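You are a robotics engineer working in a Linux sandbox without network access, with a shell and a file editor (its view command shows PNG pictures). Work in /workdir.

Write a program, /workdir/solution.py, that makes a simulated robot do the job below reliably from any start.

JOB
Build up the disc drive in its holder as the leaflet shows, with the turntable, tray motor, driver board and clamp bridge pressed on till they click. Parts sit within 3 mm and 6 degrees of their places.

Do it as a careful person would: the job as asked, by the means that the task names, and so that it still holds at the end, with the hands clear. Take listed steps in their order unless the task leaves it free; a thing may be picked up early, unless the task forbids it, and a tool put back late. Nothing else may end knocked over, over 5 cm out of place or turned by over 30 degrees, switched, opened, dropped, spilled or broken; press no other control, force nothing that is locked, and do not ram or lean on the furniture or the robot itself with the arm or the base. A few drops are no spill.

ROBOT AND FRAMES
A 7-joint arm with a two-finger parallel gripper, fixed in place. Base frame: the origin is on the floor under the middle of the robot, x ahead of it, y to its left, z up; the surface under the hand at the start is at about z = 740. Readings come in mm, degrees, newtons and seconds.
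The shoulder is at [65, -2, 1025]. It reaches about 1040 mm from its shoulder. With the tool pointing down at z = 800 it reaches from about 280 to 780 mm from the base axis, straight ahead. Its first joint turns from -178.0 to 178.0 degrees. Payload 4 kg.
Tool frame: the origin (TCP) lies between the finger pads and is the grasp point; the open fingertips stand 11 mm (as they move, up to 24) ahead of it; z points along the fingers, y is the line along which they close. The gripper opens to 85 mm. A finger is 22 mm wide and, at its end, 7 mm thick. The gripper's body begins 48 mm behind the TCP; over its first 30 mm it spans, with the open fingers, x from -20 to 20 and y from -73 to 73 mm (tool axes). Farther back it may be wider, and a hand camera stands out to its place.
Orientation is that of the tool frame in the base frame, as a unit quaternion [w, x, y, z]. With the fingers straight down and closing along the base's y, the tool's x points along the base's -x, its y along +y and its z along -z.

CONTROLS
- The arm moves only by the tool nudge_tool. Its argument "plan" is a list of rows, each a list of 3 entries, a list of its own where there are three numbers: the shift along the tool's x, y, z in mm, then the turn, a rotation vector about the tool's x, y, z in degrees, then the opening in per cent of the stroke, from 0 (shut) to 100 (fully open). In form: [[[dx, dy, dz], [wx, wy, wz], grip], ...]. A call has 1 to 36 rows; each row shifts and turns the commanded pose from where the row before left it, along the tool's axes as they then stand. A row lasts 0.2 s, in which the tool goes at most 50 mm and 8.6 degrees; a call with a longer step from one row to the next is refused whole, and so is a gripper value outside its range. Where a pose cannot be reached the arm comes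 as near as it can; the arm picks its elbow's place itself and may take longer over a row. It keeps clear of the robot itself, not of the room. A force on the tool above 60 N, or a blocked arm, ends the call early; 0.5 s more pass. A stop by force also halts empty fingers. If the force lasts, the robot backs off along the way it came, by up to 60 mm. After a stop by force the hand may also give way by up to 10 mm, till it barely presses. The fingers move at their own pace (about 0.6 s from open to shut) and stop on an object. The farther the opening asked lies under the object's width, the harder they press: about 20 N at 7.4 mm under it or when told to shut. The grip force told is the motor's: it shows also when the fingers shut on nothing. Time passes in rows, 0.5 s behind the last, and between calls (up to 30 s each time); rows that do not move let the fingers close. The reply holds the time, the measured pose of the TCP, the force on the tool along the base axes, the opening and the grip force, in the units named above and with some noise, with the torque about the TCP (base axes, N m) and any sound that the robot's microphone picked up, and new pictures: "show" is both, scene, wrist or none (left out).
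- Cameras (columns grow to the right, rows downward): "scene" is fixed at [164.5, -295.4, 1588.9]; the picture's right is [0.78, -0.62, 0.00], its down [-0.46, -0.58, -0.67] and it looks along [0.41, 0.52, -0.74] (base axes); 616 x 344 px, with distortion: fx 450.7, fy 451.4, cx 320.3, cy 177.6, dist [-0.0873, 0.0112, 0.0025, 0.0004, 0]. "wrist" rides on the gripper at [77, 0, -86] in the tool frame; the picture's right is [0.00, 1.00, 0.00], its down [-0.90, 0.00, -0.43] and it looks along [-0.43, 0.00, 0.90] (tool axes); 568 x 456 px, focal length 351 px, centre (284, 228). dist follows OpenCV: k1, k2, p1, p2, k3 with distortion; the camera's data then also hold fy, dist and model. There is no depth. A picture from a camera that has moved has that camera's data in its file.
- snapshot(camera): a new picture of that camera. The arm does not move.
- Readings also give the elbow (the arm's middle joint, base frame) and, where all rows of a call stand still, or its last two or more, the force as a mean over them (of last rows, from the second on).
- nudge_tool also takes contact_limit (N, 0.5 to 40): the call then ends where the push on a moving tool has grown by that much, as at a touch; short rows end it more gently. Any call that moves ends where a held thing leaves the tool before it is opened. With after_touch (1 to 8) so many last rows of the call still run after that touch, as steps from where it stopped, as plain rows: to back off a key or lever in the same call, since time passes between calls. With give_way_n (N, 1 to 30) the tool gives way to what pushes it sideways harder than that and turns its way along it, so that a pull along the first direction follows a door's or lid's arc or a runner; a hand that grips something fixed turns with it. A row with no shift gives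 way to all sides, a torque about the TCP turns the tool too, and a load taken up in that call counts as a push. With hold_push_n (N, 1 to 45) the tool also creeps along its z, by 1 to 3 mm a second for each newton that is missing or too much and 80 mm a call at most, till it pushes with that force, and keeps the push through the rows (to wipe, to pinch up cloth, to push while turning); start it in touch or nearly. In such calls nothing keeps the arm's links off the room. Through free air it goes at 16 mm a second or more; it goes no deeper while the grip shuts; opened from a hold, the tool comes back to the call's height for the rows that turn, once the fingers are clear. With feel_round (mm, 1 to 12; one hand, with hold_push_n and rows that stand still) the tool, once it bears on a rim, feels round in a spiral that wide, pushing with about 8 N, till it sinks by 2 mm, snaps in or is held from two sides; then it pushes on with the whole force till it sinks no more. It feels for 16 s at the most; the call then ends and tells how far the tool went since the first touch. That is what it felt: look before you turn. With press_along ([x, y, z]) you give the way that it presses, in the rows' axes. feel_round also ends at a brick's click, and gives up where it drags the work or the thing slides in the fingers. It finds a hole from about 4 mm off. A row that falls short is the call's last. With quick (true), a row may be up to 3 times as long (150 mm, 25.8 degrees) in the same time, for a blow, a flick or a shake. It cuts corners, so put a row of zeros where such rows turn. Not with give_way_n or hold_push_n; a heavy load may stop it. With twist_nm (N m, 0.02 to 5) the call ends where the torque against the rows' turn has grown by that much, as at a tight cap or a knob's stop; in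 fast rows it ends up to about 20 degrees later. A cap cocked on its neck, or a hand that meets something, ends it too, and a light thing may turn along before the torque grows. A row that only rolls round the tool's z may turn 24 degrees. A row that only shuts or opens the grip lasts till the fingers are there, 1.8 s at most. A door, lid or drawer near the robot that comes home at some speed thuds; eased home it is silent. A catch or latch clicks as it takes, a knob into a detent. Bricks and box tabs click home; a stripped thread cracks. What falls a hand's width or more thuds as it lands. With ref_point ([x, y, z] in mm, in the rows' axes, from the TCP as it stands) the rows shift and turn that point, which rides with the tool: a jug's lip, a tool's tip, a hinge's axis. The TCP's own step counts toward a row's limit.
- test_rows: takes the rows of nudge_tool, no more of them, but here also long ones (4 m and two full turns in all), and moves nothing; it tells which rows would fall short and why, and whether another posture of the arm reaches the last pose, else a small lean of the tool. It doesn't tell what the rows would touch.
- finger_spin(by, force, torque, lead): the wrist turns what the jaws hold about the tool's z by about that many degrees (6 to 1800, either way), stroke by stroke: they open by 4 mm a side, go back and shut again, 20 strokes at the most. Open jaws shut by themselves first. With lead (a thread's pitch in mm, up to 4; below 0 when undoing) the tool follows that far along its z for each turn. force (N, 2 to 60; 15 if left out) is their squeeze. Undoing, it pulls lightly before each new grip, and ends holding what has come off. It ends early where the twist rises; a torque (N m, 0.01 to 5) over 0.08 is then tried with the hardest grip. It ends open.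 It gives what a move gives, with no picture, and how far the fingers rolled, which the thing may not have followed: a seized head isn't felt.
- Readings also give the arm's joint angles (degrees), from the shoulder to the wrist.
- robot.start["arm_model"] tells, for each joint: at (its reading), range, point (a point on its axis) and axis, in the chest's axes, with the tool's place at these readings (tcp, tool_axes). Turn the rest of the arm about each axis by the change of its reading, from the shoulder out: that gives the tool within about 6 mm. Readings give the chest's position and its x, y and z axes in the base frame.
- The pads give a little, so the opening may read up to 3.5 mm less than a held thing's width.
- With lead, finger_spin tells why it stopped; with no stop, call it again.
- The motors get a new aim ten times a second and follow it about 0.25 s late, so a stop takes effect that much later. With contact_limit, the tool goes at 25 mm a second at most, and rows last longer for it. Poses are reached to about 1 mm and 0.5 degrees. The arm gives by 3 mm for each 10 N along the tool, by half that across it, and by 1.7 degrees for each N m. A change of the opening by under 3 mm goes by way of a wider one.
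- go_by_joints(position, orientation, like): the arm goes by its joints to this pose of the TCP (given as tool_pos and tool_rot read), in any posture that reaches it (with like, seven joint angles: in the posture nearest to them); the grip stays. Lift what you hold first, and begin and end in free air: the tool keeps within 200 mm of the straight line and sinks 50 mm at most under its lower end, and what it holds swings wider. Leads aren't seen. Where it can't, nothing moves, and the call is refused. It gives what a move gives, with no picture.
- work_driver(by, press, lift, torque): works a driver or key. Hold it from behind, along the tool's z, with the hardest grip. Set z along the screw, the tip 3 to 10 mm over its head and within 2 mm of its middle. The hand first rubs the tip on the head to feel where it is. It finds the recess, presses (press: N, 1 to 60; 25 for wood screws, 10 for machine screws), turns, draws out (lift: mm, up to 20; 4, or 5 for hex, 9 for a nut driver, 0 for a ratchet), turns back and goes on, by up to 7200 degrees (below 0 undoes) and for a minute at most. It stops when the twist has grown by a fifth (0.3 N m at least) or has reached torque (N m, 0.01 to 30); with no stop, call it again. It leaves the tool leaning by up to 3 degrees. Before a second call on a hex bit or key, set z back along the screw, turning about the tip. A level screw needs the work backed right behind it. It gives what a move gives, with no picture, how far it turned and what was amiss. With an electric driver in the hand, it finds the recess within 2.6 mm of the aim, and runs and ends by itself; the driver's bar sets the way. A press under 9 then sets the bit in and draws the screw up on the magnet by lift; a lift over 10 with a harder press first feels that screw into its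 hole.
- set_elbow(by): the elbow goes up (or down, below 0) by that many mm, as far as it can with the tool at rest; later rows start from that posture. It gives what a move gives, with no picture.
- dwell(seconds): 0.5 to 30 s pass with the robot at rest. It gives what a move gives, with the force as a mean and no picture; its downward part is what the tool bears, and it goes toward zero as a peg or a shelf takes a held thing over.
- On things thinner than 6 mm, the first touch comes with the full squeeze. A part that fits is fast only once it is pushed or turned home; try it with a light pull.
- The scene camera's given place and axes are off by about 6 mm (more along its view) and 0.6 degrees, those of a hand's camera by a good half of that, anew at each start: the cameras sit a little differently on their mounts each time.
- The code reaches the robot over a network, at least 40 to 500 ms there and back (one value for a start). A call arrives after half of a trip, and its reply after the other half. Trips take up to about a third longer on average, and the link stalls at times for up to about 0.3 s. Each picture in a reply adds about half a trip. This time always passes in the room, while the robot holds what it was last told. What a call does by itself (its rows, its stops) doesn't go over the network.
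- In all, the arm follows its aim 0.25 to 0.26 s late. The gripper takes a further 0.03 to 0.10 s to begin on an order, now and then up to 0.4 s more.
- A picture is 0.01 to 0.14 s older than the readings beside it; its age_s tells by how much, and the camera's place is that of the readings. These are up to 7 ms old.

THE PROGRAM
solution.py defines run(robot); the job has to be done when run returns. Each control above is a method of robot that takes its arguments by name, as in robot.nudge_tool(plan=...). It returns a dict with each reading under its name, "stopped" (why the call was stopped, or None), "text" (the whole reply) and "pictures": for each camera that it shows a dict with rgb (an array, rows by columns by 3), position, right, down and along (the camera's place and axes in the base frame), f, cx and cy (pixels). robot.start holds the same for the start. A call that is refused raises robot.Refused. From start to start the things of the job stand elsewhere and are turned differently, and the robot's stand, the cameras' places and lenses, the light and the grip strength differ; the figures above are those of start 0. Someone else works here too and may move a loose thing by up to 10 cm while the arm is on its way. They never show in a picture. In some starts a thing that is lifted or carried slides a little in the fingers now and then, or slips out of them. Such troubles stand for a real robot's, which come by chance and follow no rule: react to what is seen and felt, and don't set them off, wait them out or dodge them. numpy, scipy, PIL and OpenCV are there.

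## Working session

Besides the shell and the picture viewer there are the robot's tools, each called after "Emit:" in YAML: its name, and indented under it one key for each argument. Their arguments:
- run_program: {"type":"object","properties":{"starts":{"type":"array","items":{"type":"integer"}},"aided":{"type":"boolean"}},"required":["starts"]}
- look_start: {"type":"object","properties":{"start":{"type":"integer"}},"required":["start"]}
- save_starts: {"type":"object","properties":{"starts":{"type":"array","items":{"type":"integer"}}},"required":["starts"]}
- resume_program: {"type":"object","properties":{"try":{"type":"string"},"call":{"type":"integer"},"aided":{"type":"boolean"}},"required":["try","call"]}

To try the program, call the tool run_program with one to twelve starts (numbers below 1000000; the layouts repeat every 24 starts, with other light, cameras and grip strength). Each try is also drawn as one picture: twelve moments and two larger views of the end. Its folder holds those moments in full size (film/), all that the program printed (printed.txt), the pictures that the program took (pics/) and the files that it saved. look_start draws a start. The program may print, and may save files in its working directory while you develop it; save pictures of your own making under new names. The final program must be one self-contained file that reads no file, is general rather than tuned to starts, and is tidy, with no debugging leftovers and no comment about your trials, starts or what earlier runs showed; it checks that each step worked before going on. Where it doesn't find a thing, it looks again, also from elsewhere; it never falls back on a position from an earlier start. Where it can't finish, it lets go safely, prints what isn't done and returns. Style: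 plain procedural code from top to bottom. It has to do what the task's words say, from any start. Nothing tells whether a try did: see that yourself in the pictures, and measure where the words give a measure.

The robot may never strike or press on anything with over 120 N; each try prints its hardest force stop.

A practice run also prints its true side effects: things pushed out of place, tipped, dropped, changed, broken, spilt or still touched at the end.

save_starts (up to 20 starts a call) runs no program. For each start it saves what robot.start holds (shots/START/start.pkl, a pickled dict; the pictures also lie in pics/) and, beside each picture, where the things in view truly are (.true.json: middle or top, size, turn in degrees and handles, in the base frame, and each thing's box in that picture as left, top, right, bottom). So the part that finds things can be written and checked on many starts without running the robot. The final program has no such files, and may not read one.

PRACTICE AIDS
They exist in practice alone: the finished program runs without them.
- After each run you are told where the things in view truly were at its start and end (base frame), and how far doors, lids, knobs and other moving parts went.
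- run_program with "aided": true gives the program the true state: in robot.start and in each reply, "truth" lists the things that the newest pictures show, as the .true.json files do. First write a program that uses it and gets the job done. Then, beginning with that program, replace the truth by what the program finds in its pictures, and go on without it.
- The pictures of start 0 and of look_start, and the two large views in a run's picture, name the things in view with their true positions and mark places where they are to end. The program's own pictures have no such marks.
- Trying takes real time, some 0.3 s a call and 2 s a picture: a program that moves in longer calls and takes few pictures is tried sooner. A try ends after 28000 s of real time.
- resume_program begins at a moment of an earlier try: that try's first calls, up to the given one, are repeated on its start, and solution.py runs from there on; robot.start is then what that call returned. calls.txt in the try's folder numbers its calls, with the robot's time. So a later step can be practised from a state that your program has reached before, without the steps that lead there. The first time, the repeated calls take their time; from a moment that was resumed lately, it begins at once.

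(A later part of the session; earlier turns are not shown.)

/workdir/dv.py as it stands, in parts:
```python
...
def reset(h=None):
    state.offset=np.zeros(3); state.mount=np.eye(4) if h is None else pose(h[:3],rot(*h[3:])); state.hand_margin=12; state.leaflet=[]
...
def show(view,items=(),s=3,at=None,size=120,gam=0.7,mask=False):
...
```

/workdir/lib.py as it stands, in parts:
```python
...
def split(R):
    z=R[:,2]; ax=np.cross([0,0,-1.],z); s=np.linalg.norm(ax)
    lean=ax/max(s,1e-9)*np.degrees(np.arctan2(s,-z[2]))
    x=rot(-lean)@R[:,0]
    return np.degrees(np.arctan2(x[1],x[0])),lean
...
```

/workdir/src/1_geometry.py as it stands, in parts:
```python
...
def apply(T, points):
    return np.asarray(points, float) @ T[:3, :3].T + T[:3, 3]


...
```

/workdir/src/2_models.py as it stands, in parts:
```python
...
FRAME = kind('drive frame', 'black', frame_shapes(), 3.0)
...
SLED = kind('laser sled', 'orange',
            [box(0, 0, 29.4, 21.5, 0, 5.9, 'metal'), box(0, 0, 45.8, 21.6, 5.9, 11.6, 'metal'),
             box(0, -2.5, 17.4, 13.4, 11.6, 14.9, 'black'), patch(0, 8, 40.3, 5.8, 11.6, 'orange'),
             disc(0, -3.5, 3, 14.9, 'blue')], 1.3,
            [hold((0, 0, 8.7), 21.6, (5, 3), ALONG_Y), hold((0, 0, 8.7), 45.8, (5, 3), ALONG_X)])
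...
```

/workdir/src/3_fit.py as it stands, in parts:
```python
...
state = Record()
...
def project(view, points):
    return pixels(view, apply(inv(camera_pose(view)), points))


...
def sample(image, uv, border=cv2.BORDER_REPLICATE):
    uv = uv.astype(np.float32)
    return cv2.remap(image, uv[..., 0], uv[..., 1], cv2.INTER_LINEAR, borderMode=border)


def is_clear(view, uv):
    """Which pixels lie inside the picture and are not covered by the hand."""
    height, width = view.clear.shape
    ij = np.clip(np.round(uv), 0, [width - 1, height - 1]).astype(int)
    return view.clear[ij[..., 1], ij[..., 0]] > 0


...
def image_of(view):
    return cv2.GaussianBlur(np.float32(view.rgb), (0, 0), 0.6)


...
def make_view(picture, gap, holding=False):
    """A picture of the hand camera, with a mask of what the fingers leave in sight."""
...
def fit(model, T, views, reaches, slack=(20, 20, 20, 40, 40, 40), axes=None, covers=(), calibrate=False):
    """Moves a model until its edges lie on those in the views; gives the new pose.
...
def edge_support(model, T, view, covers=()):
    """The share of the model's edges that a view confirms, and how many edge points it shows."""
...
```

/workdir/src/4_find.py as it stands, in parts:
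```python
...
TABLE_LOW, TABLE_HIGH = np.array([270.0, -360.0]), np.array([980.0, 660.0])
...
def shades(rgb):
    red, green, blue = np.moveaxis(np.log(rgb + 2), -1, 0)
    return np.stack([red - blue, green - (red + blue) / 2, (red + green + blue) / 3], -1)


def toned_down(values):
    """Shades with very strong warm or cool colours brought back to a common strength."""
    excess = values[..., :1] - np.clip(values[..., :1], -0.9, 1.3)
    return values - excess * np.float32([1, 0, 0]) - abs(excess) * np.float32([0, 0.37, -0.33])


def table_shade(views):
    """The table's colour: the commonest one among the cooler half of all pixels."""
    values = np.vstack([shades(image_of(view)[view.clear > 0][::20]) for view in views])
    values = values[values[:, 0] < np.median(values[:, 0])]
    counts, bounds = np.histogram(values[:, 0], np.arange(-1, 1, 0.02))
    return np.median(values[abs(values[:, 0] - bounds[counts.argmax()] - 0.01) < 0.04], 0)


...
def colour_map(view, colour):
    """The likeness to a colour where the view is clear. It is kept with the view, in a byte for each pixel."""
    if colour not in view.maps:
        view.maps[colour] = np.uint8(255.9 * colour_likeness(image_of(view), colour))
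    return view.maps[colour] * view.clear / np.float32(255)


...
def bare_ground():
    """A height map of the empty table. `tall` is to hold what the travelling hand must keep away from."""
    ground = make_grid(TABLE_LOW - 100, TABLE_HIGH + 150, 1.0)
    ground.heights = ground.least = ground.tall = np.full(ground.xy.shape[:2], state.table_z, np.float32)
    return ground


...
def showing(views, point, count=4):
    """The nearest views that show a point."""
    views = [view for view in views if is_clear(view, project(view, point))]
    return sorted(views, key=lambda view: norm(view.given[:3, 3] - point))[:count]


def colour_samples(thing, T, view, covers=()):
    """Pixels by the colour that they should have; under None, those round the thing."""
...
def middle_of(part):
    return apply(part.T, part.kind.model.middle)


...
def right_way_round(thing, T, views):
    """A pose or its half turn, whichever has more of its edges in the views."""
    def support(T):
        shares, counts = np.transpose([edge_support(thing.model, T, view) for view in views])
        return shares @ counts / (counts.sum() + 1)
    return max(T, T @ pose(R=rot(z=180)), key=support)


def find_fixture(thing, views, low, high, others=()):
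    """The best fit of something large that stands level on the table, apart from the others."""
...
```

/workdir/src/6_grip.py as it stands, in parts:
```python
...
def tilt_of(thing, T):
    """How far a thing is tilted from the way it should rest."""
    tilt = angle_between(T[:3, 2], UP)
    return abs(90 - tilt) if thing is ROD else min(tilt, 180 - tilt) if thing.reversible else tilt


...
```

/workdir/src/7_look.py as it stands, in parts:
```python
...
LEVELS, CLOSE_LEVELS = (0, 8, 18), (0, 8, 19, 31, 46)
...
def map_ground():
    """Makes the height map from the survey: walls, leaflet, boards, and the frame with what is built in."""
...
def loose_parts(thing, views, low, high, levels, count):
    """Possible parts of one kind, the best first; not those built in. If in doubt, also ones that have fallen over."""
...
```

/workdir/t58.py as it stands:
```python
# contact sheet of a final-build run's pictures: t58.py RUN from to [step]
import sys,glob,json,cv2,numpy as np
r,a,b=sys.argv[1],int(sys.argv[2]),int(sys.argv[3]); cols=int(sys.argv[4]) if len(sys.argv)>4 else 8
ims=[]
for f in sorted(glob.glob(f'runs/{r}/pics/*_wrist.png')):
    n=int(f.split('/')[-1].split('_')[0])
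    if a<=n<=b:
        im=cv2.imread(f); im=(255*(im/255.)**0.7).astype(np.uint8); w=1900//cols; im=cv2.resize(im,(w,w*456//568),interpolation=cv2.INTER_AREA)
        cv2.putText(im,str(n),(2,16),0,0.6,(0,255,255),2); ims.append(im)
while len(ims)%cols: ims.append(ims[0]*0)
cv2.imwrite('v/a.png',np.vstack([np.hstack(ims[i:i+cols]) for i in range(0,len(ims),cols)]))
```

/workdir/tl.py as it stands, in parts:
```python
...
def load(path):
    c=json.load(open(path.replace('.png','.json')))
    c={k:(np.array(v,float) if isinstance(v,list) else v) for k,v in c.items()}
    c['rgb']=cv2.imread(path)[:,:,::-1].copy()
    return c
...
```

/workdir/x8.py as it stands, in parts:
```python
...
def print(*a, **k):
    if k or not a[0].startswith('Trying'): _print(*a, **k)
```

Emit:
run_program:
  starts: [149,150,151,154,155,156,158,159,160,161,162,163]

```text
start 149: the program ran to its end; ended at 856 s after 387 calls; force stops 0; side effects: none; picture: runs/048_start149/film.png
truly, at the start (base frame, mm): orange damper middle [610.0, 52.0, 753.0], turned -98.0 degrees; blue damper middle [781.0, -95.0, 745.0], turned -11.0 degrees; blue damper middle [689.0, -80.0, 745.0], turned -23.0 degrees; motor deck middle [523.0, 430.0, 764.0], turned 166.0 degrees; guide rod middle [584.0, -118.0, 742.0], turned 137.0 degrees; guide rod middle [339.0, 98.0, 742.0], turned 40.0 degrees; laser sled middle [371.0, -59.0, 748.0], turned 119.0 degrees; large gear middle [336.0, 139.0, 746.0], turned -32.0 degrees; double gear middle [409.0, 122.0, 749.0], turned 164.0 degrees; disc clamper middle [655.0, 66.0, 757.0], turned -25.0 degrees; turntable middle [785.0, 7.0, 746.0], turned 152.0 degrees; tray motor middle [502.0, 157.0, 754.0], turned 63.0 degrees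; driver board middle [686.0, 2.0, 762.0], turned -89.0 degrees; clamp bridge middle [630.0, 500.0, 762.0], turned -78.0 degrees; parts board middle [600.0, 57.0, 751.0], turned -89.0 degrees; white plug middle [516.0, -142.0, 746.0], turned 90.0 degrees
truly, at the end (base frame, mm): motor deck middle [595.0, 250.0, 768.0], turned -90.0 degrees; guide rod middle [615.0, 268.0, 767.0], turned -90.0 degrees; guide rod middle [615.0, 233.0, 767.0], turned 90.0 degrees; laser sled middle [615.0, 251.0, 771.0], turned -90.0 degrees; large gear middle [512.0, 220.0, 754.0], turned -42.0 degrees; double gear middle [512.0, 248.0, 757.0], turned -126.0 degrees; disc clamper middle [566.0, 250.0, 795.0], turned -65.0 degrees; tray motor middle [512.0, 270.0, 758.0], turned -112.0 degrees; driver board middle [512.0, 295.0, 762.0], turned -90.0 degrees; clamp bridge middle [566.0, 250.0, 792.0], turned -90.0 degrees; drive frame middle [570.0, 250.0, 770.0], turned -90.0 degrees; parts board middle [600.0, 57.0, 751.0], turned -89.0 degrees; disc drive leaflet middle [850.0, 266.0, 873.0], turned -88.0 degrees; parts board middle [566.0, 486.0, 749.0], turned -78.0 degrees; orange plug middle [598.0, -140.0, 746.0], turned 90.0 degrees; white plug middle [516.0, -142.0, 746.0], turned 90.0 degrees
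The drive is built up.

start 150: the program ran to its end; ended at 2021 s after 732 calls; force stops 0; side effects: none; picture: runs/048_start150/film.png
truly, at the start (base frame, mm): orange damper middle [864.0, 39.0, 745.0], turned -85.0 degrees; orange damper middle [574.0, 56.0, 753.0], turned 37.0 degrees; blue damper middle [413.0, 131.0, 745.0], turned -49.0 degrees; blue damper middle [445.0, 238.0, 745.0], turned -28.0 degrees; motor deck middle [507.0, 427.0, 764.0], turned 70.0 degrees; guide rod middle [442.0, 326.0, 742.0], turned -64.0 degrees; guide rod middle [668.0, 367.0, 742.0], turned 116.0 degrees; laser sled middle [432.0, 0.0, 748.0], turned -162.0 degrees; large gear middle [702.0, 226.0, 746.0], turned -13.0 degrees; double gear middle [745.0, 59.0, 749.0], turned 127.0 degrees; disc clamper middle [630.0, 85.0, 757.0], turned -84.0 degrees; turntable middle [673.0, -102.0, 746.0], turned -89.0 degrees; tray motor middle [435.0, 282.0, 750.0], turned 92.0 degrees; driver board middle [680.0, -12.0, 762.0], turned -90.0 degrees; clamp bridge middle [616.0, 456.0, 762.0], turned -100.0 degrees; red plug middle [475.0, -156.0, 746.0], turned 90.0 degrees
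truly, at the end (base frame, mm): motor deck middle [594.0, 251.0, 768.0], turned -90.0 degrees; guide rod middle [615.0, 234.0, 767.0], turned 90.0 degrees; laser sled middle [432.0, 0.0, 748.0], turned -162.0 degrees; large gear middle [702.0, 226.0, 746.0], turned -13.0 degrees; double gear middle [745.0, 59.0, 749.0], turned 127.0 degrees; disc clamper middle [630.0, 85.0, 757.0], turned -84.0 degrees; turntable middle [673.0, -102.0, 746.0], turned -89.0 degrees; tray motor middle [435.0, 282.0, 750.0], turned 92.0 degrees; driver board middle [680.0, -12.0, 762.0], turned -90.0 degrees; clamp bridge middle [631.0, 459.0, 762.0], turned -113.0 degrees; parts board middle [553.0, 467.0, 749.0], turned -100.0 degrees; disc drive leaflet middle [860.0, 318.0, 873.0], turned -85.0 degrees; drive frame middle [570.0, 251.0, 770.0], turned -90.0 degrees; parts board middle [595.0, 45.0, 751.0], turned -90.0 degrees
Trying again: a move ended early (stopped in row 7: the held thing left the tool; the commanded pose is now the measured one)
Trying again: the fingers met something on the way down
Trying again: the laser sled is no longer where it was seen
Trying again: the fingers met something on the way down
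Trying again: the laser sled is not between the fingers
Stopped, because the laser sled could not be put in. Not built in: laser sled, turntable, large gear, tray motor, double gear, driver board, clamp bridge, disc clamper.

start 151: the program ran to its end; ended at 863 s after 404 calls; force stops 0; side effects: none; picture: runs/048_start151/film.png
truly, at the start (base frame, mm): orange damper middle [441.0, -11.0, 745.0], turned -41.0 degrees; orange damper middle [618.0, -177.0, 745.0], turned 11.0 degrees; blue damper middle [655.0, -249.0, 745.0], turned -10.0 degrees; blue damper middle [789.0, -78.0, 745.0], turned 16.0 degrees; motor deck middle [533.0, 395.0, 764.0], turned 113.0 degrees; guide rod middle [752.0, 23.0, 742.0], turned -31.0 degrees; guide rod middle [544.0, -67.0, 750.0], turned 178.0 degrees; laser sled middle [415.0, 48.0, 748.0], turned 79.0 degrees; large gear middle [521.0, -154.0, 753.0], turned 29.0 degrees; double gear middle [368.0, 210.0, 749.0], turned 60.0 degrees; disc clamper middle [749.0, 157.0, 749.0], turned -68.0 degrees; turntable middle [522.0, 44.0, 752.0], turned -179.0 degrees; tray motor middle [697.0, 139.0, 750.0], turned -160.0 degrees; driver board middle [680.0, -112.0, 762.0], turned -90.0 degrees; clamp bridge middle [693.0, 347.0, 762.0], turned -91.0 degrees; parts board middle [628.0, 348.0, 749.0], turned -91.0 degrees
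truly, at the end (base frame, mm): motor deck middle [595.0, 150.0, 768.0], turned -90.0 degrees; guide rod middle [615.0, 166.0, 767.0], turned -90.0 degrees; guide rod middle [615.0, 132.0, 767.0], turned 90.0 degrees; laser sled middle [615.0, 149.0, 771.0], turned -90.0 degrees; large gear middle [512.0, 120.0, 754.0], turned 124.0 degrees; double gear middle [513.0, 147.0, 757.0], turned 81.0 degrees; disc clamper middle [567.0, 150.0, 795.0], turned -108.0 degrees; tray motor middle [512.0, 169.0, 758.0], turned -80.0 degrees; driver board middle [512.0, 195.0, 762.0], turned -89.0 degrees; clamp bridge middle [566.0, 150.0, 792.0], turned -90.0 degrees; drive frame middle [570.0, 150.0, 770.0], turned -90.0 degrees; parts board middle [595.0, -54.0, 751.0], turned -90.0 degrees; parts board middle [628.0, 348.0, 749.0], turned -91.0 degrees; disc drive leaflet middle [887.0, 263.0, 873.0], turned -89.0 degrees; orange plug middle [598.0, -240.0, 746.0], turned 90.0 degrees; white plug middle [516.0, -242.0, 746.0], turned 90.0 degrees
Trying again: the guide rod is not between the fingers
Trying again: a move ended early (stopped in row 11: the held thing left the tool; the commanded pose is now the measured one)
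The drive is built up.

start 154: the program ran to its end; ended at 786 s after 379 calls; force stops 0; side effects: none; picture: runs/048_start154/film.png
truly, at the start (base frame, mm): orange damper middle [449.0, 184.0, 745.0], turned 35.0 degrees; orange damper middle [725.0, 260.0, 745.0], turned -16.0 degrees; blue damper middle [448.0, -92.0, 745.0], turned -94.0 degrees; blue damper middle [701.0, 179.0, 745.0], turned -169.0 degrees; motor deck middle [455.0, 469.0, 754.0], turned -30.0 degrees; guide rod middle [749.0, 173.0, 742.0], turned -173.0 degrees; guide rod middle [620.0, 14.0, 750.0], turned 156.0 degrees; laser sled middle [605.0, -63.0, 752.0], turned -22.0 degrees; large gear middle [368.0, 256.0, 746.0], turned 90.0 degrees; double gear middle [416.0, 130.0, 749.0], turned 114.0 degrees; disc clamper middle [425.0, -10.0, 749.0], turned 3.0 degrees; turntable middle [396.0, -111.0, 746.0], turned 53.0 degrees; tray motor middle [735.0, 115.0, 750.0], turned 96.0 degrees; driver board middle [680.0, -12.0, 762.0], turned -90.0 degrees; clamp bridge middle [688.0, 455.0, 762.0], turned -105.0 degrees; red plug middle [475.0, -156.0, 746.0], turned 90.0 degrees
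truly, at the end (base frame, mm): motor deck middle [595.0, 251.0, 768.0], turned -90.0 degrees; guide rod middle [615.0, 268.0, 767.0], turned 90.0 degrees; guide rod middle [615.0, 234.0, 767.0], turned 90.0 degrees; laser sled middle [615.0, 251.0, 771.0], turned -90.0 degrees; large gear middle [512.0, 220.0, 754.0], turned 70.0 degrees; double gear middle [512.0, 247.0, 757.0], turned 103.0 degrees; disc clamper middle [566.0, 250.0, 795.0], turned 2.0 degrees; tray motor middle [512.0, 270.0, 758.0], turned 136.0 degrees; driver board middle [512.0, 295.0, 762.0], turned -90.0 degrees; clamp bridge middle [566.0, 251.0, 792.0], turned -90.0 degrees; drive frame middle [570.0, 251.0, 770.0], turned -90.0 degrees; parts board middle [595.0, 45.0, 751.0], turned -90.0 degrees; parts board middle [625.0, 472.0, 749.0], turned -105.0 degrees; disc drive leaflet middle [885.0, 211.0, 873.0], turned -91.0 degrees; orange plug middle [598.0, -140.0, 746.0], turned 90.0 degrees; white plug middle [516.0, -142.0, 746.0], turned 90.0 degrees
Trying again: a move ended early (stopped in row 10: the held thing left the tool; the commanded pose is now the measured one)
Trying again: a move ended early (stopped in row 31: the held thing left the tool; the commanded pose is now the measured one)
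The drive is built up.

start 155: the program ran to its end; ended at 784 s after 377 calls; force stops 0; side effects: none; picture: runs/048_start155/film.png
truly, at the start (base frame, mm): orange damper middle [787.0, -141.0, 745.0], turned 35.0 degrees; orange damper middle [791.0, 181.0, 745.0], turned -98.0 degrees; blue damper middle [492.0, 201.0, 745.0], turned 31.0 degrees; blue damper middle [534.0, 99.0, 749.0], turned 60.0 degrees; motor deck middle [540.0, 416.0, 767.0], turned 47.0 degrees; guide rod middle [536.0, -3.0, 750.0], turned -91.0 degrees; guide rod middle [600.0, -153.0, 742.0], turned 46.0 degrees; laser sled middle [616.0, -55.0, 755.0], turned -172.0 degrees; large gear middle [843.0, 36.0, 746.0], turned -130.0 degrees; double gear middle [713.0, -17.0, 757.0], turned 97.0 degrees; disc clamper middle [693.0, -123.0, 749.0], turned -15.0 degrees; turntable middle [637.0, 99.0, 751.0], turned -17.0 degrees; tray motor middle [528.0, -84.0, 757.0], turned -28.0 degrees; driver board middle [730.0, -62.0, 762.0], turned -90.0 degrees; clamp bridge middle [639.0, 378.0, 762.0], turned -123.0 degrees; red plug middle [525.0, -206.0, 746.0], turned 90.0 degrees
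truly, at the end (base frame, mm): motor deck middle [645.0, 200.0, 768.0], turned -90.0 degrees; guide rod middle [665.0, 183.0, 767.0], turned -90.0 degrees; guide rod middle [665.0, 217.0, 767.0], turned 90.0 degrees; laser sled middle [664.0, 200.0, 771.0], turned -90.0 degrees; large gear middle [562.0, 171.0, 754.0], turned -110.0 degrees; double gear middle [562.0, 198.0, 757.0], turned 106.0 degrees; disc clamper middle [616.0, 200.0, 795.0], turned 65.0 degrees; turntable middle [617.0, 200.0, 777.0], turned -87.0 degrees; tray motor middle [562.0, 220.0, 758.0], turned 72.0 degrees; driver board middle [562.0, 245.0, 762.0], turned -89.0 degrees; clamp bridge middle [616.0, 200.0, 792.0], turned -90.0 degrees; drive frame middle [620.0, 200.0, 770.0], turned -90.0 degrees; parts board middle [645.0, -5.0, 751.0], turned -90.0 degrees; parts board middle [585.0, 414.0, 749.0], turned -123.0 degrees; disc drive leaflet middle [932.0, 294.0, 873.0], turned -92.0 degrees; orange plug middle [648.0, -190.0, 746.0], turned 90.0 degrees
The drive is built up.

start 156: the program ran to its end; ended at 791 s after 363 calls; force stops 0; side effects: none; picture: runs/048_start156/film.png
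truly, at the start (base frame, mm): orange damper middle [403.0, 167.0, 745.0], turned 129.0 degrees; orange damper middle [431.0, -136.0, 745.0], turned 29.0 degrees; blue damper middle [437.0, 322.0, 745.0], turned 115.0 degrees; blue damper middle [768.0, -84.0, 745.0], turned -175.0 degrees; motor deck middle [574.0, 417.0, 759.0], turned -127.0 degrees; guide rod middle [744.0, -50.0, 742.0], turned -157.0 degrees; guide rod middle [733.0, -187.0, 742.0], turned 102.0 degrees; laser sled middle [422.0, 39.0, 748.0], turned 139.0 degrees; large gear middle [728.0, 92.0, 746.0], turned 71.0 degrees; double gear middle [638.0, -18.0, 757.0], turned 57.0 degrees; disc clamper middle [655.0, -198.0, 749.0], turned 50.0 degrees; turntable middle [398.0, -222.0, 746.0], turned -77.0 degrees; tray motor middle [497.0, 21.0, 757.0], turned -75.0 degrees; driver board middle [680.0, -112.0, 762.0], turned -90.0 degrees; clamp bridge middle [683.0, 332.0, 762.0], turned -85.0 degrees; parts board middle [618.0, 327.0, 749.0], turned -85.0 degrees
truly, at the end (base frame, mm): motor deck middle [593.0, 150.0, 768.0], turned -90.0 degrees; guide rod middle [613.0, 133.0, 767.0], turned -90.0 degrees; guide rod middle [613.0, 167.0, 767.0], turned 90.0 degrees; laser sled middle [613.0, 151.0, 771.0], turned -91.0 degrees; large gear middle [512.0, 121.0, 754.0], turned 71.0 degrees; double gear middle [512.0, 147.0, 757.0], turned -154.0 degrees; disc clamper middle [566.0, 150.0, 795.0], turned 40.0 degrees; tray motor middle [512.0, 170.0, 758.0], turned 15.0 degrees; driver board middle [512.0, 195.0, 762.0], turned -90.0 degrees; clamp bridge middle [566.0, 150.0, 792.0], turned -90.0 degrees; drive frame middle [570.0, 150.0, 770.0], turned -90.0 degrees; parts board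 middle [595.0, -54.0, 751.0], turned -90.0 degrees; parts board middle [618.0, 327.0, 749.0], turned -85.0 degrees; disc drive leaflet middle [879.0, 167.0, 873.0], turned -91.0 degrees; orange plug middle [598.0, -240.0, 746.0], turned 90.0 degrees; white plug middle [516.0, -242.0, 746.0], turned 90.0 degrees
The drive is built up.

start 158: the program ran to its end; ended at 842 s after 389 calls; force stops 0; side effects: none; picture: runs/048_start158/film.png
truly, at the start (base frame, mm): orange damper middle [363.0, 108.0, 745.0], turned 144.0 degrees; blue damper middle [397.0, 107.0, 745.0], turned 88.0 degrees; motor deck middle [526.0, 510.0, 756.0], turned 102.0 degrees; guide rod middle [520.0, -82.0, 750.0], turned -115.0 degrees; guide rod middle [760.0, -118.0, 742.0], turned 158.0 degrees; laser sled middle [461.0, -141.0, 748.0], turned -24.0 degrees; large gear middle [586.0, 94.0, 753.0], turned 37.0 degrees; double gear middle [704.0, 142.0, 749.0], turned 90.0 degrees; disc clamper middle [422.0, 161.0, 749.0], turned -31.0 degrees; turntable middle [493.0, 105.0, 752.0], turned 95.0 degrees; tray motor middle [678.0, -150.0, 750.0], turned 138.0 degrees; driver board middle [680.0, -62.0, 762.0], turned -90.0 degrees; clamp bridge middle [641.0, 452.0, 762.0], turned -76.0 degrees; white plug middle [516.0, -192.0, 746.0], turned 90.0 degrees; red plug middle [475.0, -206.0, 746.0], turned 90.0 degrees; green plug middle [557.0, -202.0, 746.0], turned 90.0 degrees
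truly, at the end (base frame, mm): orange damper middle [551.0, 162.0, 753.0], turned -108.0 degrees; motor deck middle [595.0, 201.0, 768.0], turned -90.0 degrees; guide rod middle [615.0, 184.0, 767.0], turned -90.0 degrees; guide rod middle [615.0, 218.0, 767.0], turned 90.0 degrees; laser sled middle [615.0, 201.0, 771.0], turned -90.0 degrees; large gear middle [512.0, 170.0, 754.0], turned -40.0 degrees; double gear middle [512.0, 198.0, 757.0], turned 170.0 degrees; disc clamper middle [567.0, 201.0, 795.0], turned -51.0 degrees; turntable middle [567.0, 201.0, 777.0], turned 41.0 degrees; tray motor middle [512.0, 220.0, 758.0], turned -122.0 degrees; driver board middle [512.0, 245.0, 762.0], turned -90.0 degrees; clamp bridge middle [566.0, 200.0, 792.0], turned -90.0 degrees; drive frame middle [570.0, 200.0, 770.0], turned -90.0 degrees; parts board middle [595.0, -5.0, 751.0], turned -90.0 degrees; parts board middle [578.0, 437.0, 749.0], turned -76.0 degrees; disc drive leaflet middle [882.0, 202.0, 873.0], turned -89.0 degrees
The drive is built up.

start 159: the program ran to its end; ended at 710 s after 360 calls; force stops 0; side effects: none; picture: runs/048_start159/film.png
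truly, at the start (base frame, mm): orange damper middle [345.0, -35.0, 745.0], turned 128.0 degrees; orange damper middle [738.0, 18.0, 745.0], turned -148.0 degrees; blue damper middle [422.0, 35.0, 745.0], turned -171.0 degrees; blue damper middle [604.0, -181.0, 753.0], turned -151.0 degrees; motor deck middle [440.0, 297.0, 759.0], turned 130.0 degrees; guide rod middle [590.0, -177.0, 750.0], turned -170.0 degrees; guide rod middle [717.0, 91.0, 742.0], turned -46.0 degrees; laser sled middle [736.0, -45.0, 749.0], turned -27.0 degrees; large gear middle [838.0, -183.0, 746.0], turned 31.0 degrees; double gear middle [766.0, -202.0, 749.0], turned 34.0 degrees; disc clamper middle [402.0, -200.0, 749.0], turned -95.0 degrees; turntable middle [670.0, -240.0, 746.0], turned 175.0 degrees; tray motor middle [396.0, 107.0, 750.0], turned -116.0 degrees; driver board middle [680.0, -162.0, 762.0], turned -90.0 degrees; clamp bridge middle [643.0, 335.0, 762.0], turned -76.0 degrees; red plug middle [475.0, -306.0, 746.0], turned 90.0 degrees
truly, at the end (base frame, mm): motor deck middle [593.0, 101.0, 768.0], turned -90.0 degrees; guide rod middle [613.0, 84.0, 767.0], turned -90.0 degrees; guide rod middle [613.0, 118.0, 767.0], turned -90.0 degrees; laser sled middle [614.0, 100.0, 771.0], turned -90.0 degrees; large gear middle [512.0, 71.0, 754.0], turned 40.0 degrees; double gear middle [512.0, 97.0, 757.0], turned -16.0 degrees; disc clamper middle [566.0, 100.0, 795.0], turned -65.0 degrees; tray motor middle [512.0, 120.0, 758.0], turned -58.0 degrees; driver board middle [512.0, 145.0, 762.0], turned -90.0 degrees; clamp bridge middle [566.0, 101.0, 792.0], turned -90.0 degrees; drive frame middle [570.0, 101.0, 770.0], turned -90.0 degrees; parts board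 middle [595.0, -105.0, 751.0], turned -90.0 degrees; parts board middle [580.0, 319.0, 749.0], turned -76.0 degrees; disc drive leaflet middle [879.0, 100.0, 873.0], turned -90.0 degrees; orange plug middle [598.0, -290.0, 746.0], turned 90.0 degrees; white plug middle [516.0, -292.0, 746.0], turned 90.0 degrees
The drive is built up.

start 160: the program ran to its end; ended at 782 s after 382 calls; force stops 0; side effects: none; picture: runs/048_start160/film.png
truly, at the start (base frame, mm): orange damper middle [738.0, -58.0, 749.0], turned -135.0 degrees; orange damper middle [477.0, 276.0, 745.0], turned 87.0 degrees; blue damper middle [788.0, 75.0, 745.0], turned -173.0 degrees; blue damper middle [483.0, 44.0, 745.0], turned 98.0 degrees; motor deck middle [528.0, 534.0, 763.0], turned -54.0 degrees; guide rod middle [641.0, 122.0, 750.0], turned 45.0 degrees; guide rod middle [508.0, -12.0, 747.0], turned -63.0 degrees; laser sled middle [605.0, -101.0, 748.0], turned -68.0 degrees; large gear middle [820.0, 9.0, 746.0], turned -66.0 degrees; double gear middle [404.0, 132.0, 749.0], turned -51.0 degrees; disc clamper middle [753.0, 197.0, 749.0], turned -147.0 degrees; turntable middle [760.0, 347.0, 746.0], turned 114.0 degrees; tray motor middle [468.0, 152.0, 750.0], turned 153.0 degrees; driver board middle [730.0, -12.0, 762.0], turned -90.0 degrees; clamp bridge middle [656.0, 478.0, 762.0], turned -91.0 degrees; parts board middle [645.0, 45.0, 751.0], turned -90.0 degrees
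truly, at the end (base frame, mm): motor deck middle [644.0, 250.0, 768.0], turned -90.0 degrees; guide rod middle [664.0, 267.0, 767.0], turned 90.0 degrees; guide rod middle [664.0, 233.0, 767.0], turned -90.0 degrees; laser sled middle [665.0, 250.0, 771.0], turned -90.0 degrees; large gear middle [562.0, 220.0, 754.0], turned -56.0 degrees; double gear middle [562.0, 247.0, 757.0], turned 18.0 degrees; disc clamper middle [616.0, 250.0, 795.0], turned -157.0 degrees; tray motor middle [562.0, 270.0, 758.0], turned -137.0 degrees; driver board middle [562.0, 295.0, 762.0], turned -90.0 degrees; clamp bridge middle [616.0, 250.0, 792.0], turned -90.0 degrees; drive frame middle [620.0, 250.0, 770.0], turned -90.0 degrees; parts board middle [645.0, 45.0, 751.0], turned -90.0 degrees; parts board middle [591.0, 479.0, 749.0], turned -91.0 degrees; disc drive leaflet middle [911.0, 324.0, 873.0], turned -88.0 degrees; orange plug middle [648.0, -140.0, 746.0], turned 90.0 degrees; white plug middle [566.0, -142.0, 746.0], turned 90.0 degrees
The drive is built up.

start 161: the program ran to its end; ended at 775 s after 388 calls; force stops 0; side effects: none; picture: runs/048_start161/film.png
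truly, at the start (base frame, mm): orange damper middle [724.0, 192.0, 745.0], turned -52.0 degrees; orange damper middle [513.0, -14.0, 753.0], turned 8.0 degrees; blue damper middle [737.0, 344.0, 745.0], turned -62.0 degrees; blue damper middle [635.0, 118.0, 753.0], turned 77.0 degrees; motor deck middle [368.0, 459.0, 764.0], turned 6.0 degrees; guide rod middle [403.0, -23.0, 742.0], turned -157.0 degrees; guide rod middle [606.0, -102.0, 742.0], turned -175.0 degrees; laser sled middle [797.0, -63.0, 748.0], turned -151.0 degrees; large gear middle [433.0, 120.0, 746.0], turned 164.0 degrees; double gear middle [591.0, 87.0, 757.0], turned -19.0 degrees; disc clamper middle [557.0, 135.0, 757.0], turned 87.0 degrees; turntable middle [513.0, -80.0, 746.0], turned -171.0 degrees; tray motor middle [435.0, 291.0, 750.0], turned 117.0 degrees; driver board middle [680.0, -12.0, 762.0], turned -90.0 degrees; clamp bridge middle [543.0, 461.0, 762.0], turned -78.0 degrees; drive frame middle [570.0, 250.0, 770.0], turned -90.0 degrees
truly, at the end (base frame, mm): motor deck middle [594.0, 251.0, 768.0], turned -90.0 degrees; guide rod middle [614.0, 268.0, 767.0], turned 90.0 degrees; guide rod middle [614.0, 234.0, 767.0], turned -90.0 degrees; laser sled middle [615.0, 251.0, 771.0], turned -90.0 degrees; large gear middle [511.0, 220.0, 754.0], turned 153.0 degrees; double gear middle [511.0, 248.0, 757.0], turned -10.0 degrees; disc clamper middle [565.0, 250.0, 795.0], turned 78.0 degrees; turntable middle [566.0, 251.0, 777.0], turned -89.0 degrees; tray motor middle [512.0, 270.0, 758.0], turned 177.0 degrees; driver board middle [512.0, 295.0, 762.0], turned -90.0 degrees; clamp bridge middle [566.0, 250.0, 792.0], turned -90.0 degrees; drive frame middle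 [570.0, 250.0, 770.0], turned -90.0 degrees; parts board middle [595.0, 46.0, 751.0], turned -90.0 degrees; parts board middle [480.0, 448.0, 749.0], turned -78.0 degrees; disc drive leaflet middle [872.0, 276.0, 873.0], turned -89.0 degrees; orange plug middle [598.0, -140.0, 746.0], turned 90.0 degrees
Trying again: the blue damper is no longer where it was seen
Trying again: the guide rod is not between the fingers
The drive is built up.

start 162: the program ran to its end; ended at 942 s after 430 calls; force stops 0; side effects: none; picture: runs/048_start162/film.png
truly, at the start (base frame, mm): orange damper middle [788.0, -175.0, 745.0], turned 74.0 degrees; orange damper middle [463.0, -11.0, 753.0], turned 173.0 degrees; blue damper middle [735.0, 93.0, 745.0], turned 83.0 degrees; blue damper middle [745.0, -120.0, 745.0], turned -163.0 degrees; motor deck middle [516.0, 457.0, 759.0], turned 49.0 degrees; guide rod middle [475.0, -61.0, 750.0], turned -25.0 degrees; guide rod middle [587.0, -74.0, 750.0], turned -11.0 degrees; laser sled middle [433.0, 34.0, 749.0], turned -49.0 degrees; large gear middle [408.0, 219.0, 746.0], turned 15.0 degrees; double gear middle [733.0, 145.0, 749.0], turned 168.0 degrees; disc clamper middle [695.0, -179.0, 749.0], turned -158.0 degrees; turntable middle [403.0, -129.0, 746.0], turned -81.0 degrees; tray motor middle [601.0, 30.0, 757.0], turned -162.0 degrees; driver board middle [668.0, -88.0, 762.0], turned -85.0 degrees; clamp bridge middle [687.0, 360.0, 762.0], turned -97.0 degrees; parts board middle [578.0, -38.0, 751.0], turned -85.0 degrees
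truly, at the end (base frame, mm): orange damper middle [550.0, 112.0, 753.0], turned -117.0 degrees; blue damper middle [638.0, 112.0, 753.0], turned 36.0 degrees; motor deck middle [595.0, 151.0, 768.0], turned -90.0 degrees; guide rod middle [614.0, 134.0, 767.0], turned -90.0 degrees; guide rod middle [614.0, 168.0, 767.0], turned 90.0 degrees; laser sled middle [614.0, 151.0, 771.0], turned -91.0 degrees; large gear middle [512.0, 120.0, 754.0], turned -5.0 degrees; double gear middle [512.0, 147.0, 757.0], turned -113.0 degrees; disc clamper middle [566.0, 149.0, 795.0], turned -148.0 degrees; turntable middle [567.0, 151.0, 777.0], turned -52.0 degrees; tray motor middle [512.0, 170.0, 758.0], turned -132.0 degrees; driver board middle [512.0, 195.0, 762.0], turned -90.0 degrees; clamp bridge middle [566.0, 150.0, 792.0], turned -90.0 degrees; drive frame middle [570.0, 150.0, 770.0], turned -90.0 degrees; parts board middle [578.0, -38.0, 751.0], turned -85.0 degrees; parts board middle [623.0, 368.0, 749.0], turned -97.0 degrees
Trying again: the blue damper is no longer where it was seen
Trying again: the orange damper is not between the fingers
Trying again: a move ended early (stopped in row 13: the held thing left the tool; the commanded pose is now the measured one)
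The drive is built up.

start 163: the program ran to its end; ended at 717 s after 349 calls; force stops 0; side effects: none; picture: runs/048_start163/film.png
truly, at the start (base frame, mm): orange damper middle [440.0, -130.0, 745.0], turned -28.0 degrees; orange damper middle [521.0, -31.0, 753.0], turned -73.0 degrees; blue damper middle [553.0, -147.0, 753.0], turned -21.0 degrees; blue damper middle [379.0, -150.0, 745.0], turned -90.0 degrees; motor deck middle [465.0, 260.0, 764.0], turned -52.0 degrees; guide rod middle [756.0, -168.0, 742.0], turned -108.0 degrees; guide rod middle [556.0, -265.0, 742.0], turned -51.0 degrees; laser sled middle [726.0, 90.0, 748.0], turned -59.0 degrees; large gear middle [426.0, 133.0, 746.0], turned 175.0 degrees; double gear middle [424.0, 62.0, 749.0], turned 80.0 degrees; disc clamper middle [479.0, -173.0, 757.0], turned 48.0 degrees; turntable middle [718.0, 198.0, 746.0], turned -76.0 degrees; tray motor middle [732.0, 25.0, 750.0], turned 71.0 degrees; driver board middle [680.0, -162.0, 762.0], turned -90.0 degrees; clamp bridge middle [558.0, 347.0, 762.0], turned -69.0 degrees; parts board middle [595.0, -105.0, 751.0], turned -90.0 degrees
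truly, at the end (base frame, mm): motor deck middle [595.0, 101.0, 768.0], turned -90.0 degrees; guide rod middle [615.0, 118.0, 767.0], turned -90.0 degrees; guide rod middle [615.0, 84.0, 767.0], turned 90.0 degrees; laser sled middle [614.0, 101.0, 771.0], turned -91.0 degrees; large gear middle [512.0, 70.0, 754.0], turned 145.0 degrees; double gear middle [512.0, 97.0, 757.0], turned 80.0 degrees; disc clamper middle [566.0, 101.0, 795.0], turned 68.0 degrees; turntable middle [567.0, 101.0, 777.0], turned -86.0 degrees; tray motor middle [512.0, 120.0, 758.0], turned 160.0 degrees; driver board middle [512.0, 145.0, 762.0], turned -90.0 degrees; clamp bridge middle [566.0, 100.0, 792.0], turned -90.0 degrees; drive frame middle [570.0, 100.0, 770.0], turned -90.0 degrees; parts board middle [595.0, -105.0, 751.0], turned -90.0 degrees; parts board middle [497.0, 323.0, 749.0], turned -69.0 degrees; disc drive leaflet middle [879.0, 100.0, 873.0], turned -90.0 degrees; orange plug middle [598.0, -290.0, 746.0], turned 90.0 degrees
The drive is built up.
```

```bash
cd /workdir; ls runs/048_start150/pics | grep -c png; python t58.py 048_start150 84 139 8
```

```text
494
```

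View /workdir/v/a.png

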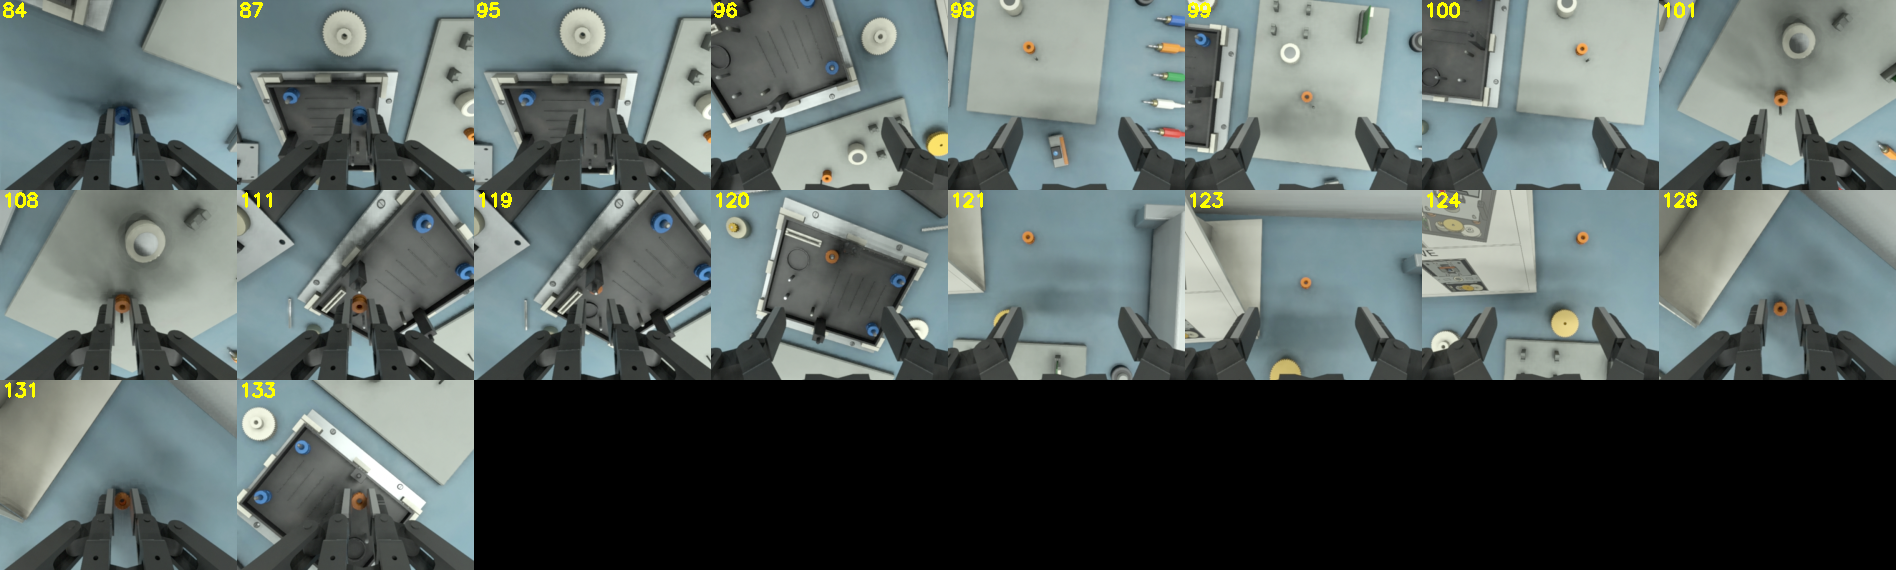

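```bash
cd /workdir && python t58.py 048_start150 205 300 10
```

```text
(no output)
```

View /workdir/v/a.png

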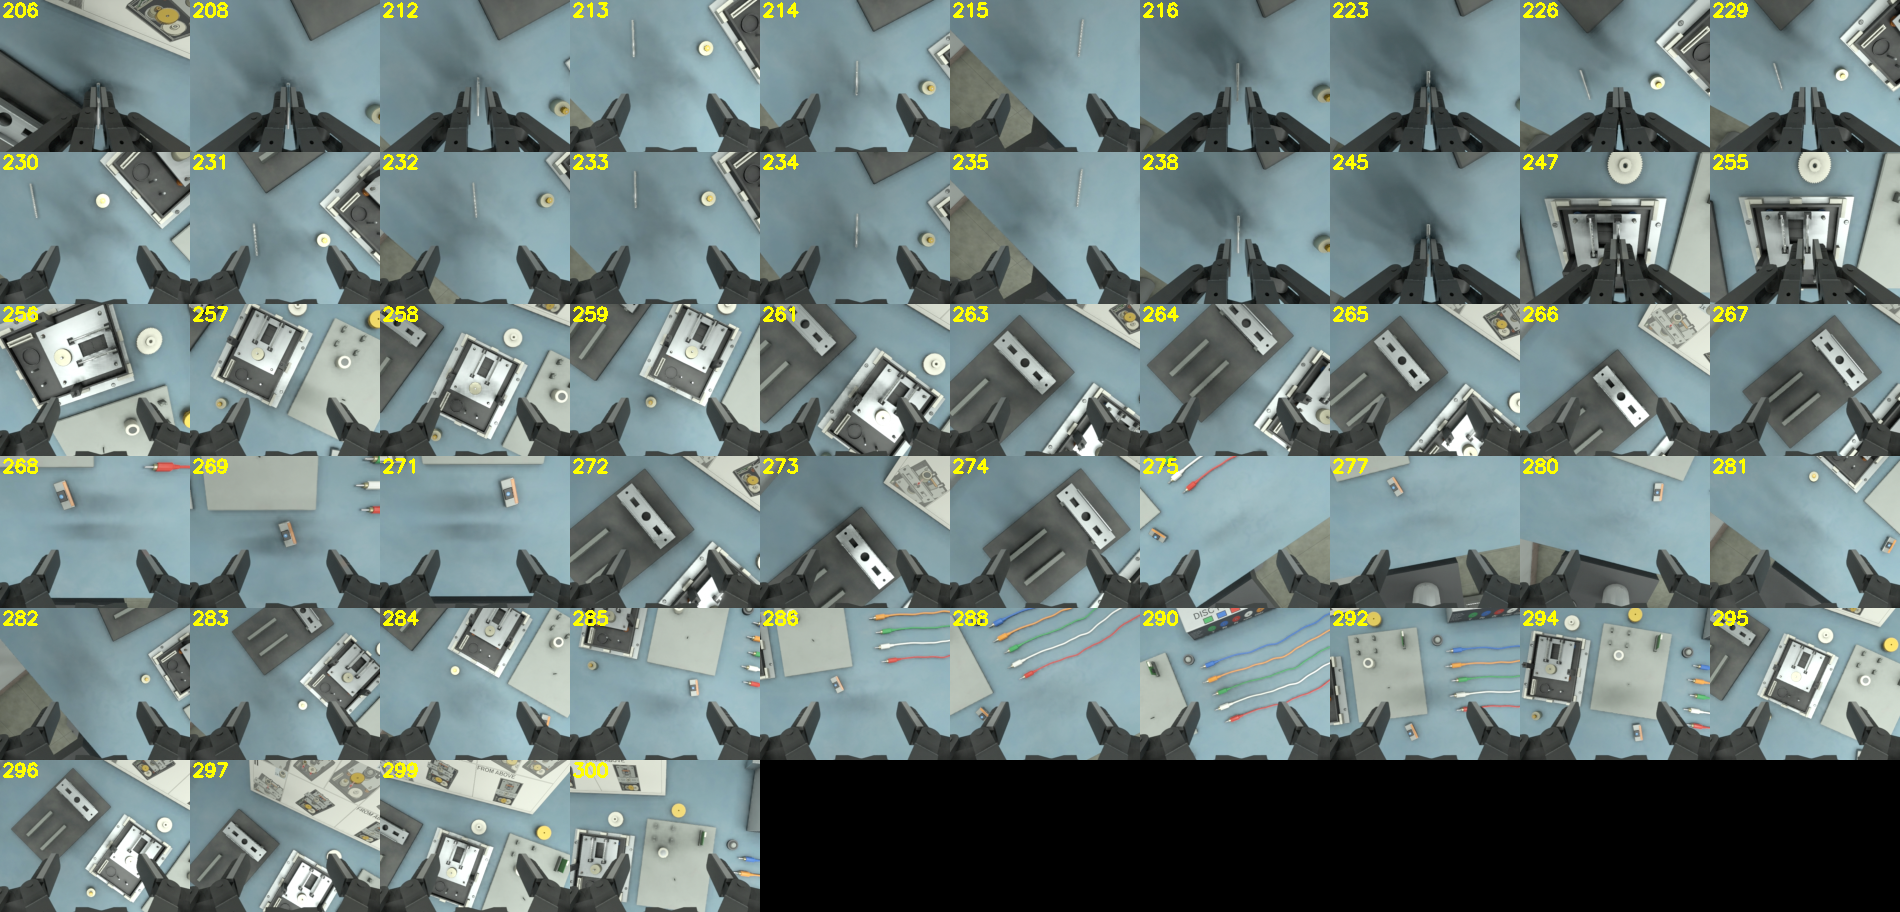

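```bash
cd /workdir && export OMP_NUM_THREADS=1 OPENBLAS_NUM_THREADS=1; cat >> dv.py <<'E'
def pic(r,n,gap=85.):
    f=f'/workdir/runs/{r}/pics/{int(n):03d}_wrist'; c=json.load(open(f+'.json')); c['rgb']=cv2.imread(f+'.png')[...,::-1].copy(); v=make_view(c,gap); v.n=n; return v
def picnums(r): return sorted(int(f.split('/')[-1].split('_')[0]) for f in glob.glob(f'/workdir/runs/{r}/pics/*_wrist.png'))
def finalrun(r,ground=True):
    """state from the pictures of a final-build run"""
    reset(); state.table_z=740.; state.placed=[]; state.mishaps=0; state.deck_shift=np.zeros(3); state.ground=bare_ground()
    V=[pic(r,n) for n in picnums(r)[1:30]]; k=next(i for i,v in enumerate(V) if v.given[2,3]<1030)
    state.survey=V[:k]; close=V[k:k+4]; state.table_shade=table_shade(state.survey)
    frame=find_fixture(FRAME,state.survey,TABLE_LOW,TABLE_HIGH); points=apply(frame.T,FRAME.model.points)
    views=close+[v for v in state.survey if is_clear(v,project(v,points)).mean()>0.5]; slack=(20,20,20,.02,.02,20)
    T=fit(FRAME.model,frame.T,views,(24,16,10,4,3),slack,calibrate=True)
    frame.T=fit(FRAME.model,right_way_round(FRAME,T,close),views,(10,4,3,3,2,2),slack,calibrate=True)
    state.frame=frame; state.table_z=frame.T[2,3]-8; state.hand_margin=4
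    if ground: map_ground()
E
cat > t69.py <<'E'
from dv import *
r='048_start150'; finalrun(r); print(state.frame.T[:3,3],state.table_shade)
for p in loose_parts(SLED,state.survey,TABLE_LOW,TABLE_HIGH,LEVELS,4)[:6]: print('survey',p.kind is SLED,'%.2f'%p.score,middle_of(p))
V=[pic(r,n) for n in (268,269,271)]; pt=np.array([432,0,748.])
F=loose_parts(SLED,V,pt[:2]-130,pt[:2]+130,CLOSE_LEVELS,3)
for p in F[:3]: print(p.kind is SLED,'%.2f'%p.score,middle_of(p),tilt_of(SLED,p.T))
p=[p for p in F if p.kind is SLED][0]; ims=[]
for v in V+showing(state.survey,pt,4):
    S=toned_down(shades(image_of(v))-state.table_shade); o=''
    for c,uv in colour_samples(SLED,p.T,v).items():
        if c in('orange','metal','black'): o+=' %s %s m%.2f'%(c,np.median(sample(np.float32(S),uv[None])[0],0),sample(colour_map(v,c),uv[None]).mean())
    print(v.n,'%.2f'%edge_support(SLED.model,p.T,v)[0],o); ims.append(show(v,at=pt,size=90,gam=1))
cv2.imwrite('v/a.png',np.hstack(ims)[...,::-1])
V=[pic(r,n) for n in (265,266,267)]; pt=np.array([616,456,762.])
for p in loose_parts(SLED,V,pt[:2]-130,pt[:2]+130,CLOSE_LEVELS,3)[:3]: print('bridge',p.kind is SLED,'%.2f'%p.score,middle_of(p),tilt_of(SLED,p.T))
E
python t69.py
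```

```text
[569.12 249.61 747.77] [-0.32  0.1   4.86]
survey False 0.27 [609.75 404.64 756.89]
survey False 0.26 [625.47 435.69 758.62]
survey True 0.22 [430.98  -0.42 747.23]
survey False 0.22 [608.96 493.17 764.42]
survey False 0.21 [608.76 489.52 758.62]
survey False 0.19 [605.12 475.6  760.9 ]
True 0.27 [431.06  -0.67 747.23] 3.980819765399356e-05
False 0.15 [534.43 119.1  757.73] 146.8387926543247
False 0.10 [524.55 -36.13 785.04] 75.68681582461346
268 0.56  orange [ 0.9  -0.09  0.14] m0.18 metal [ 0.32 -0.04  0.09] m0.67 black [ 0.3  -0.05 -0.69] m0.76
269 0.62  orange [ 1.03 -0.07 -0.09] m0.70 metal [ 0.32 -0.04 -0.01] m0.69 black [ 0.3  -0.05 -0.66] m0.82
271 0.54  orange [ 0.88 -0.09  0.28] m0.03 metal [ 0.31 -0.05  0.35] m0.70 black [ 0.31 -0.06 -0.39] m0.75
17 0.63  orange [ 0.89 -0.09  0.04] m0.24 metal [ 0.32 -0.04  0.15] m0.68 black [ 0.28 -0.05 -0.52] m0.65
4 0.69  orange [ 0.82 -0.09  0.32] m0.08 metal [ 0.32 -0.05  0.4 ] m0.73 black [ 0.28 -0.05 -0.3 ] m0.65
16 0.55  orange [ 0.8  -0.09  0.31] m0.00 metal [ 0.31 -0.05  0.33] m0.63 black [ 0.29 -0.06 -0.3 ] m0.56
5 0.63  orange [ 0.99 -0.07  0.25] m0.56 metal [ 0.31 -0.05  0.32] m0.64 black [ 0.3  -0.06 -0.32] m0.48
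bridge False 0.26 [631.84 472.98 766.33] 88.39140685186412
bridge False 0.24 [635.62 327.78 759.28] 164.46755511011304
bridge False 0.24 [604.19 326.75 752.31] 179.99991633018266
```

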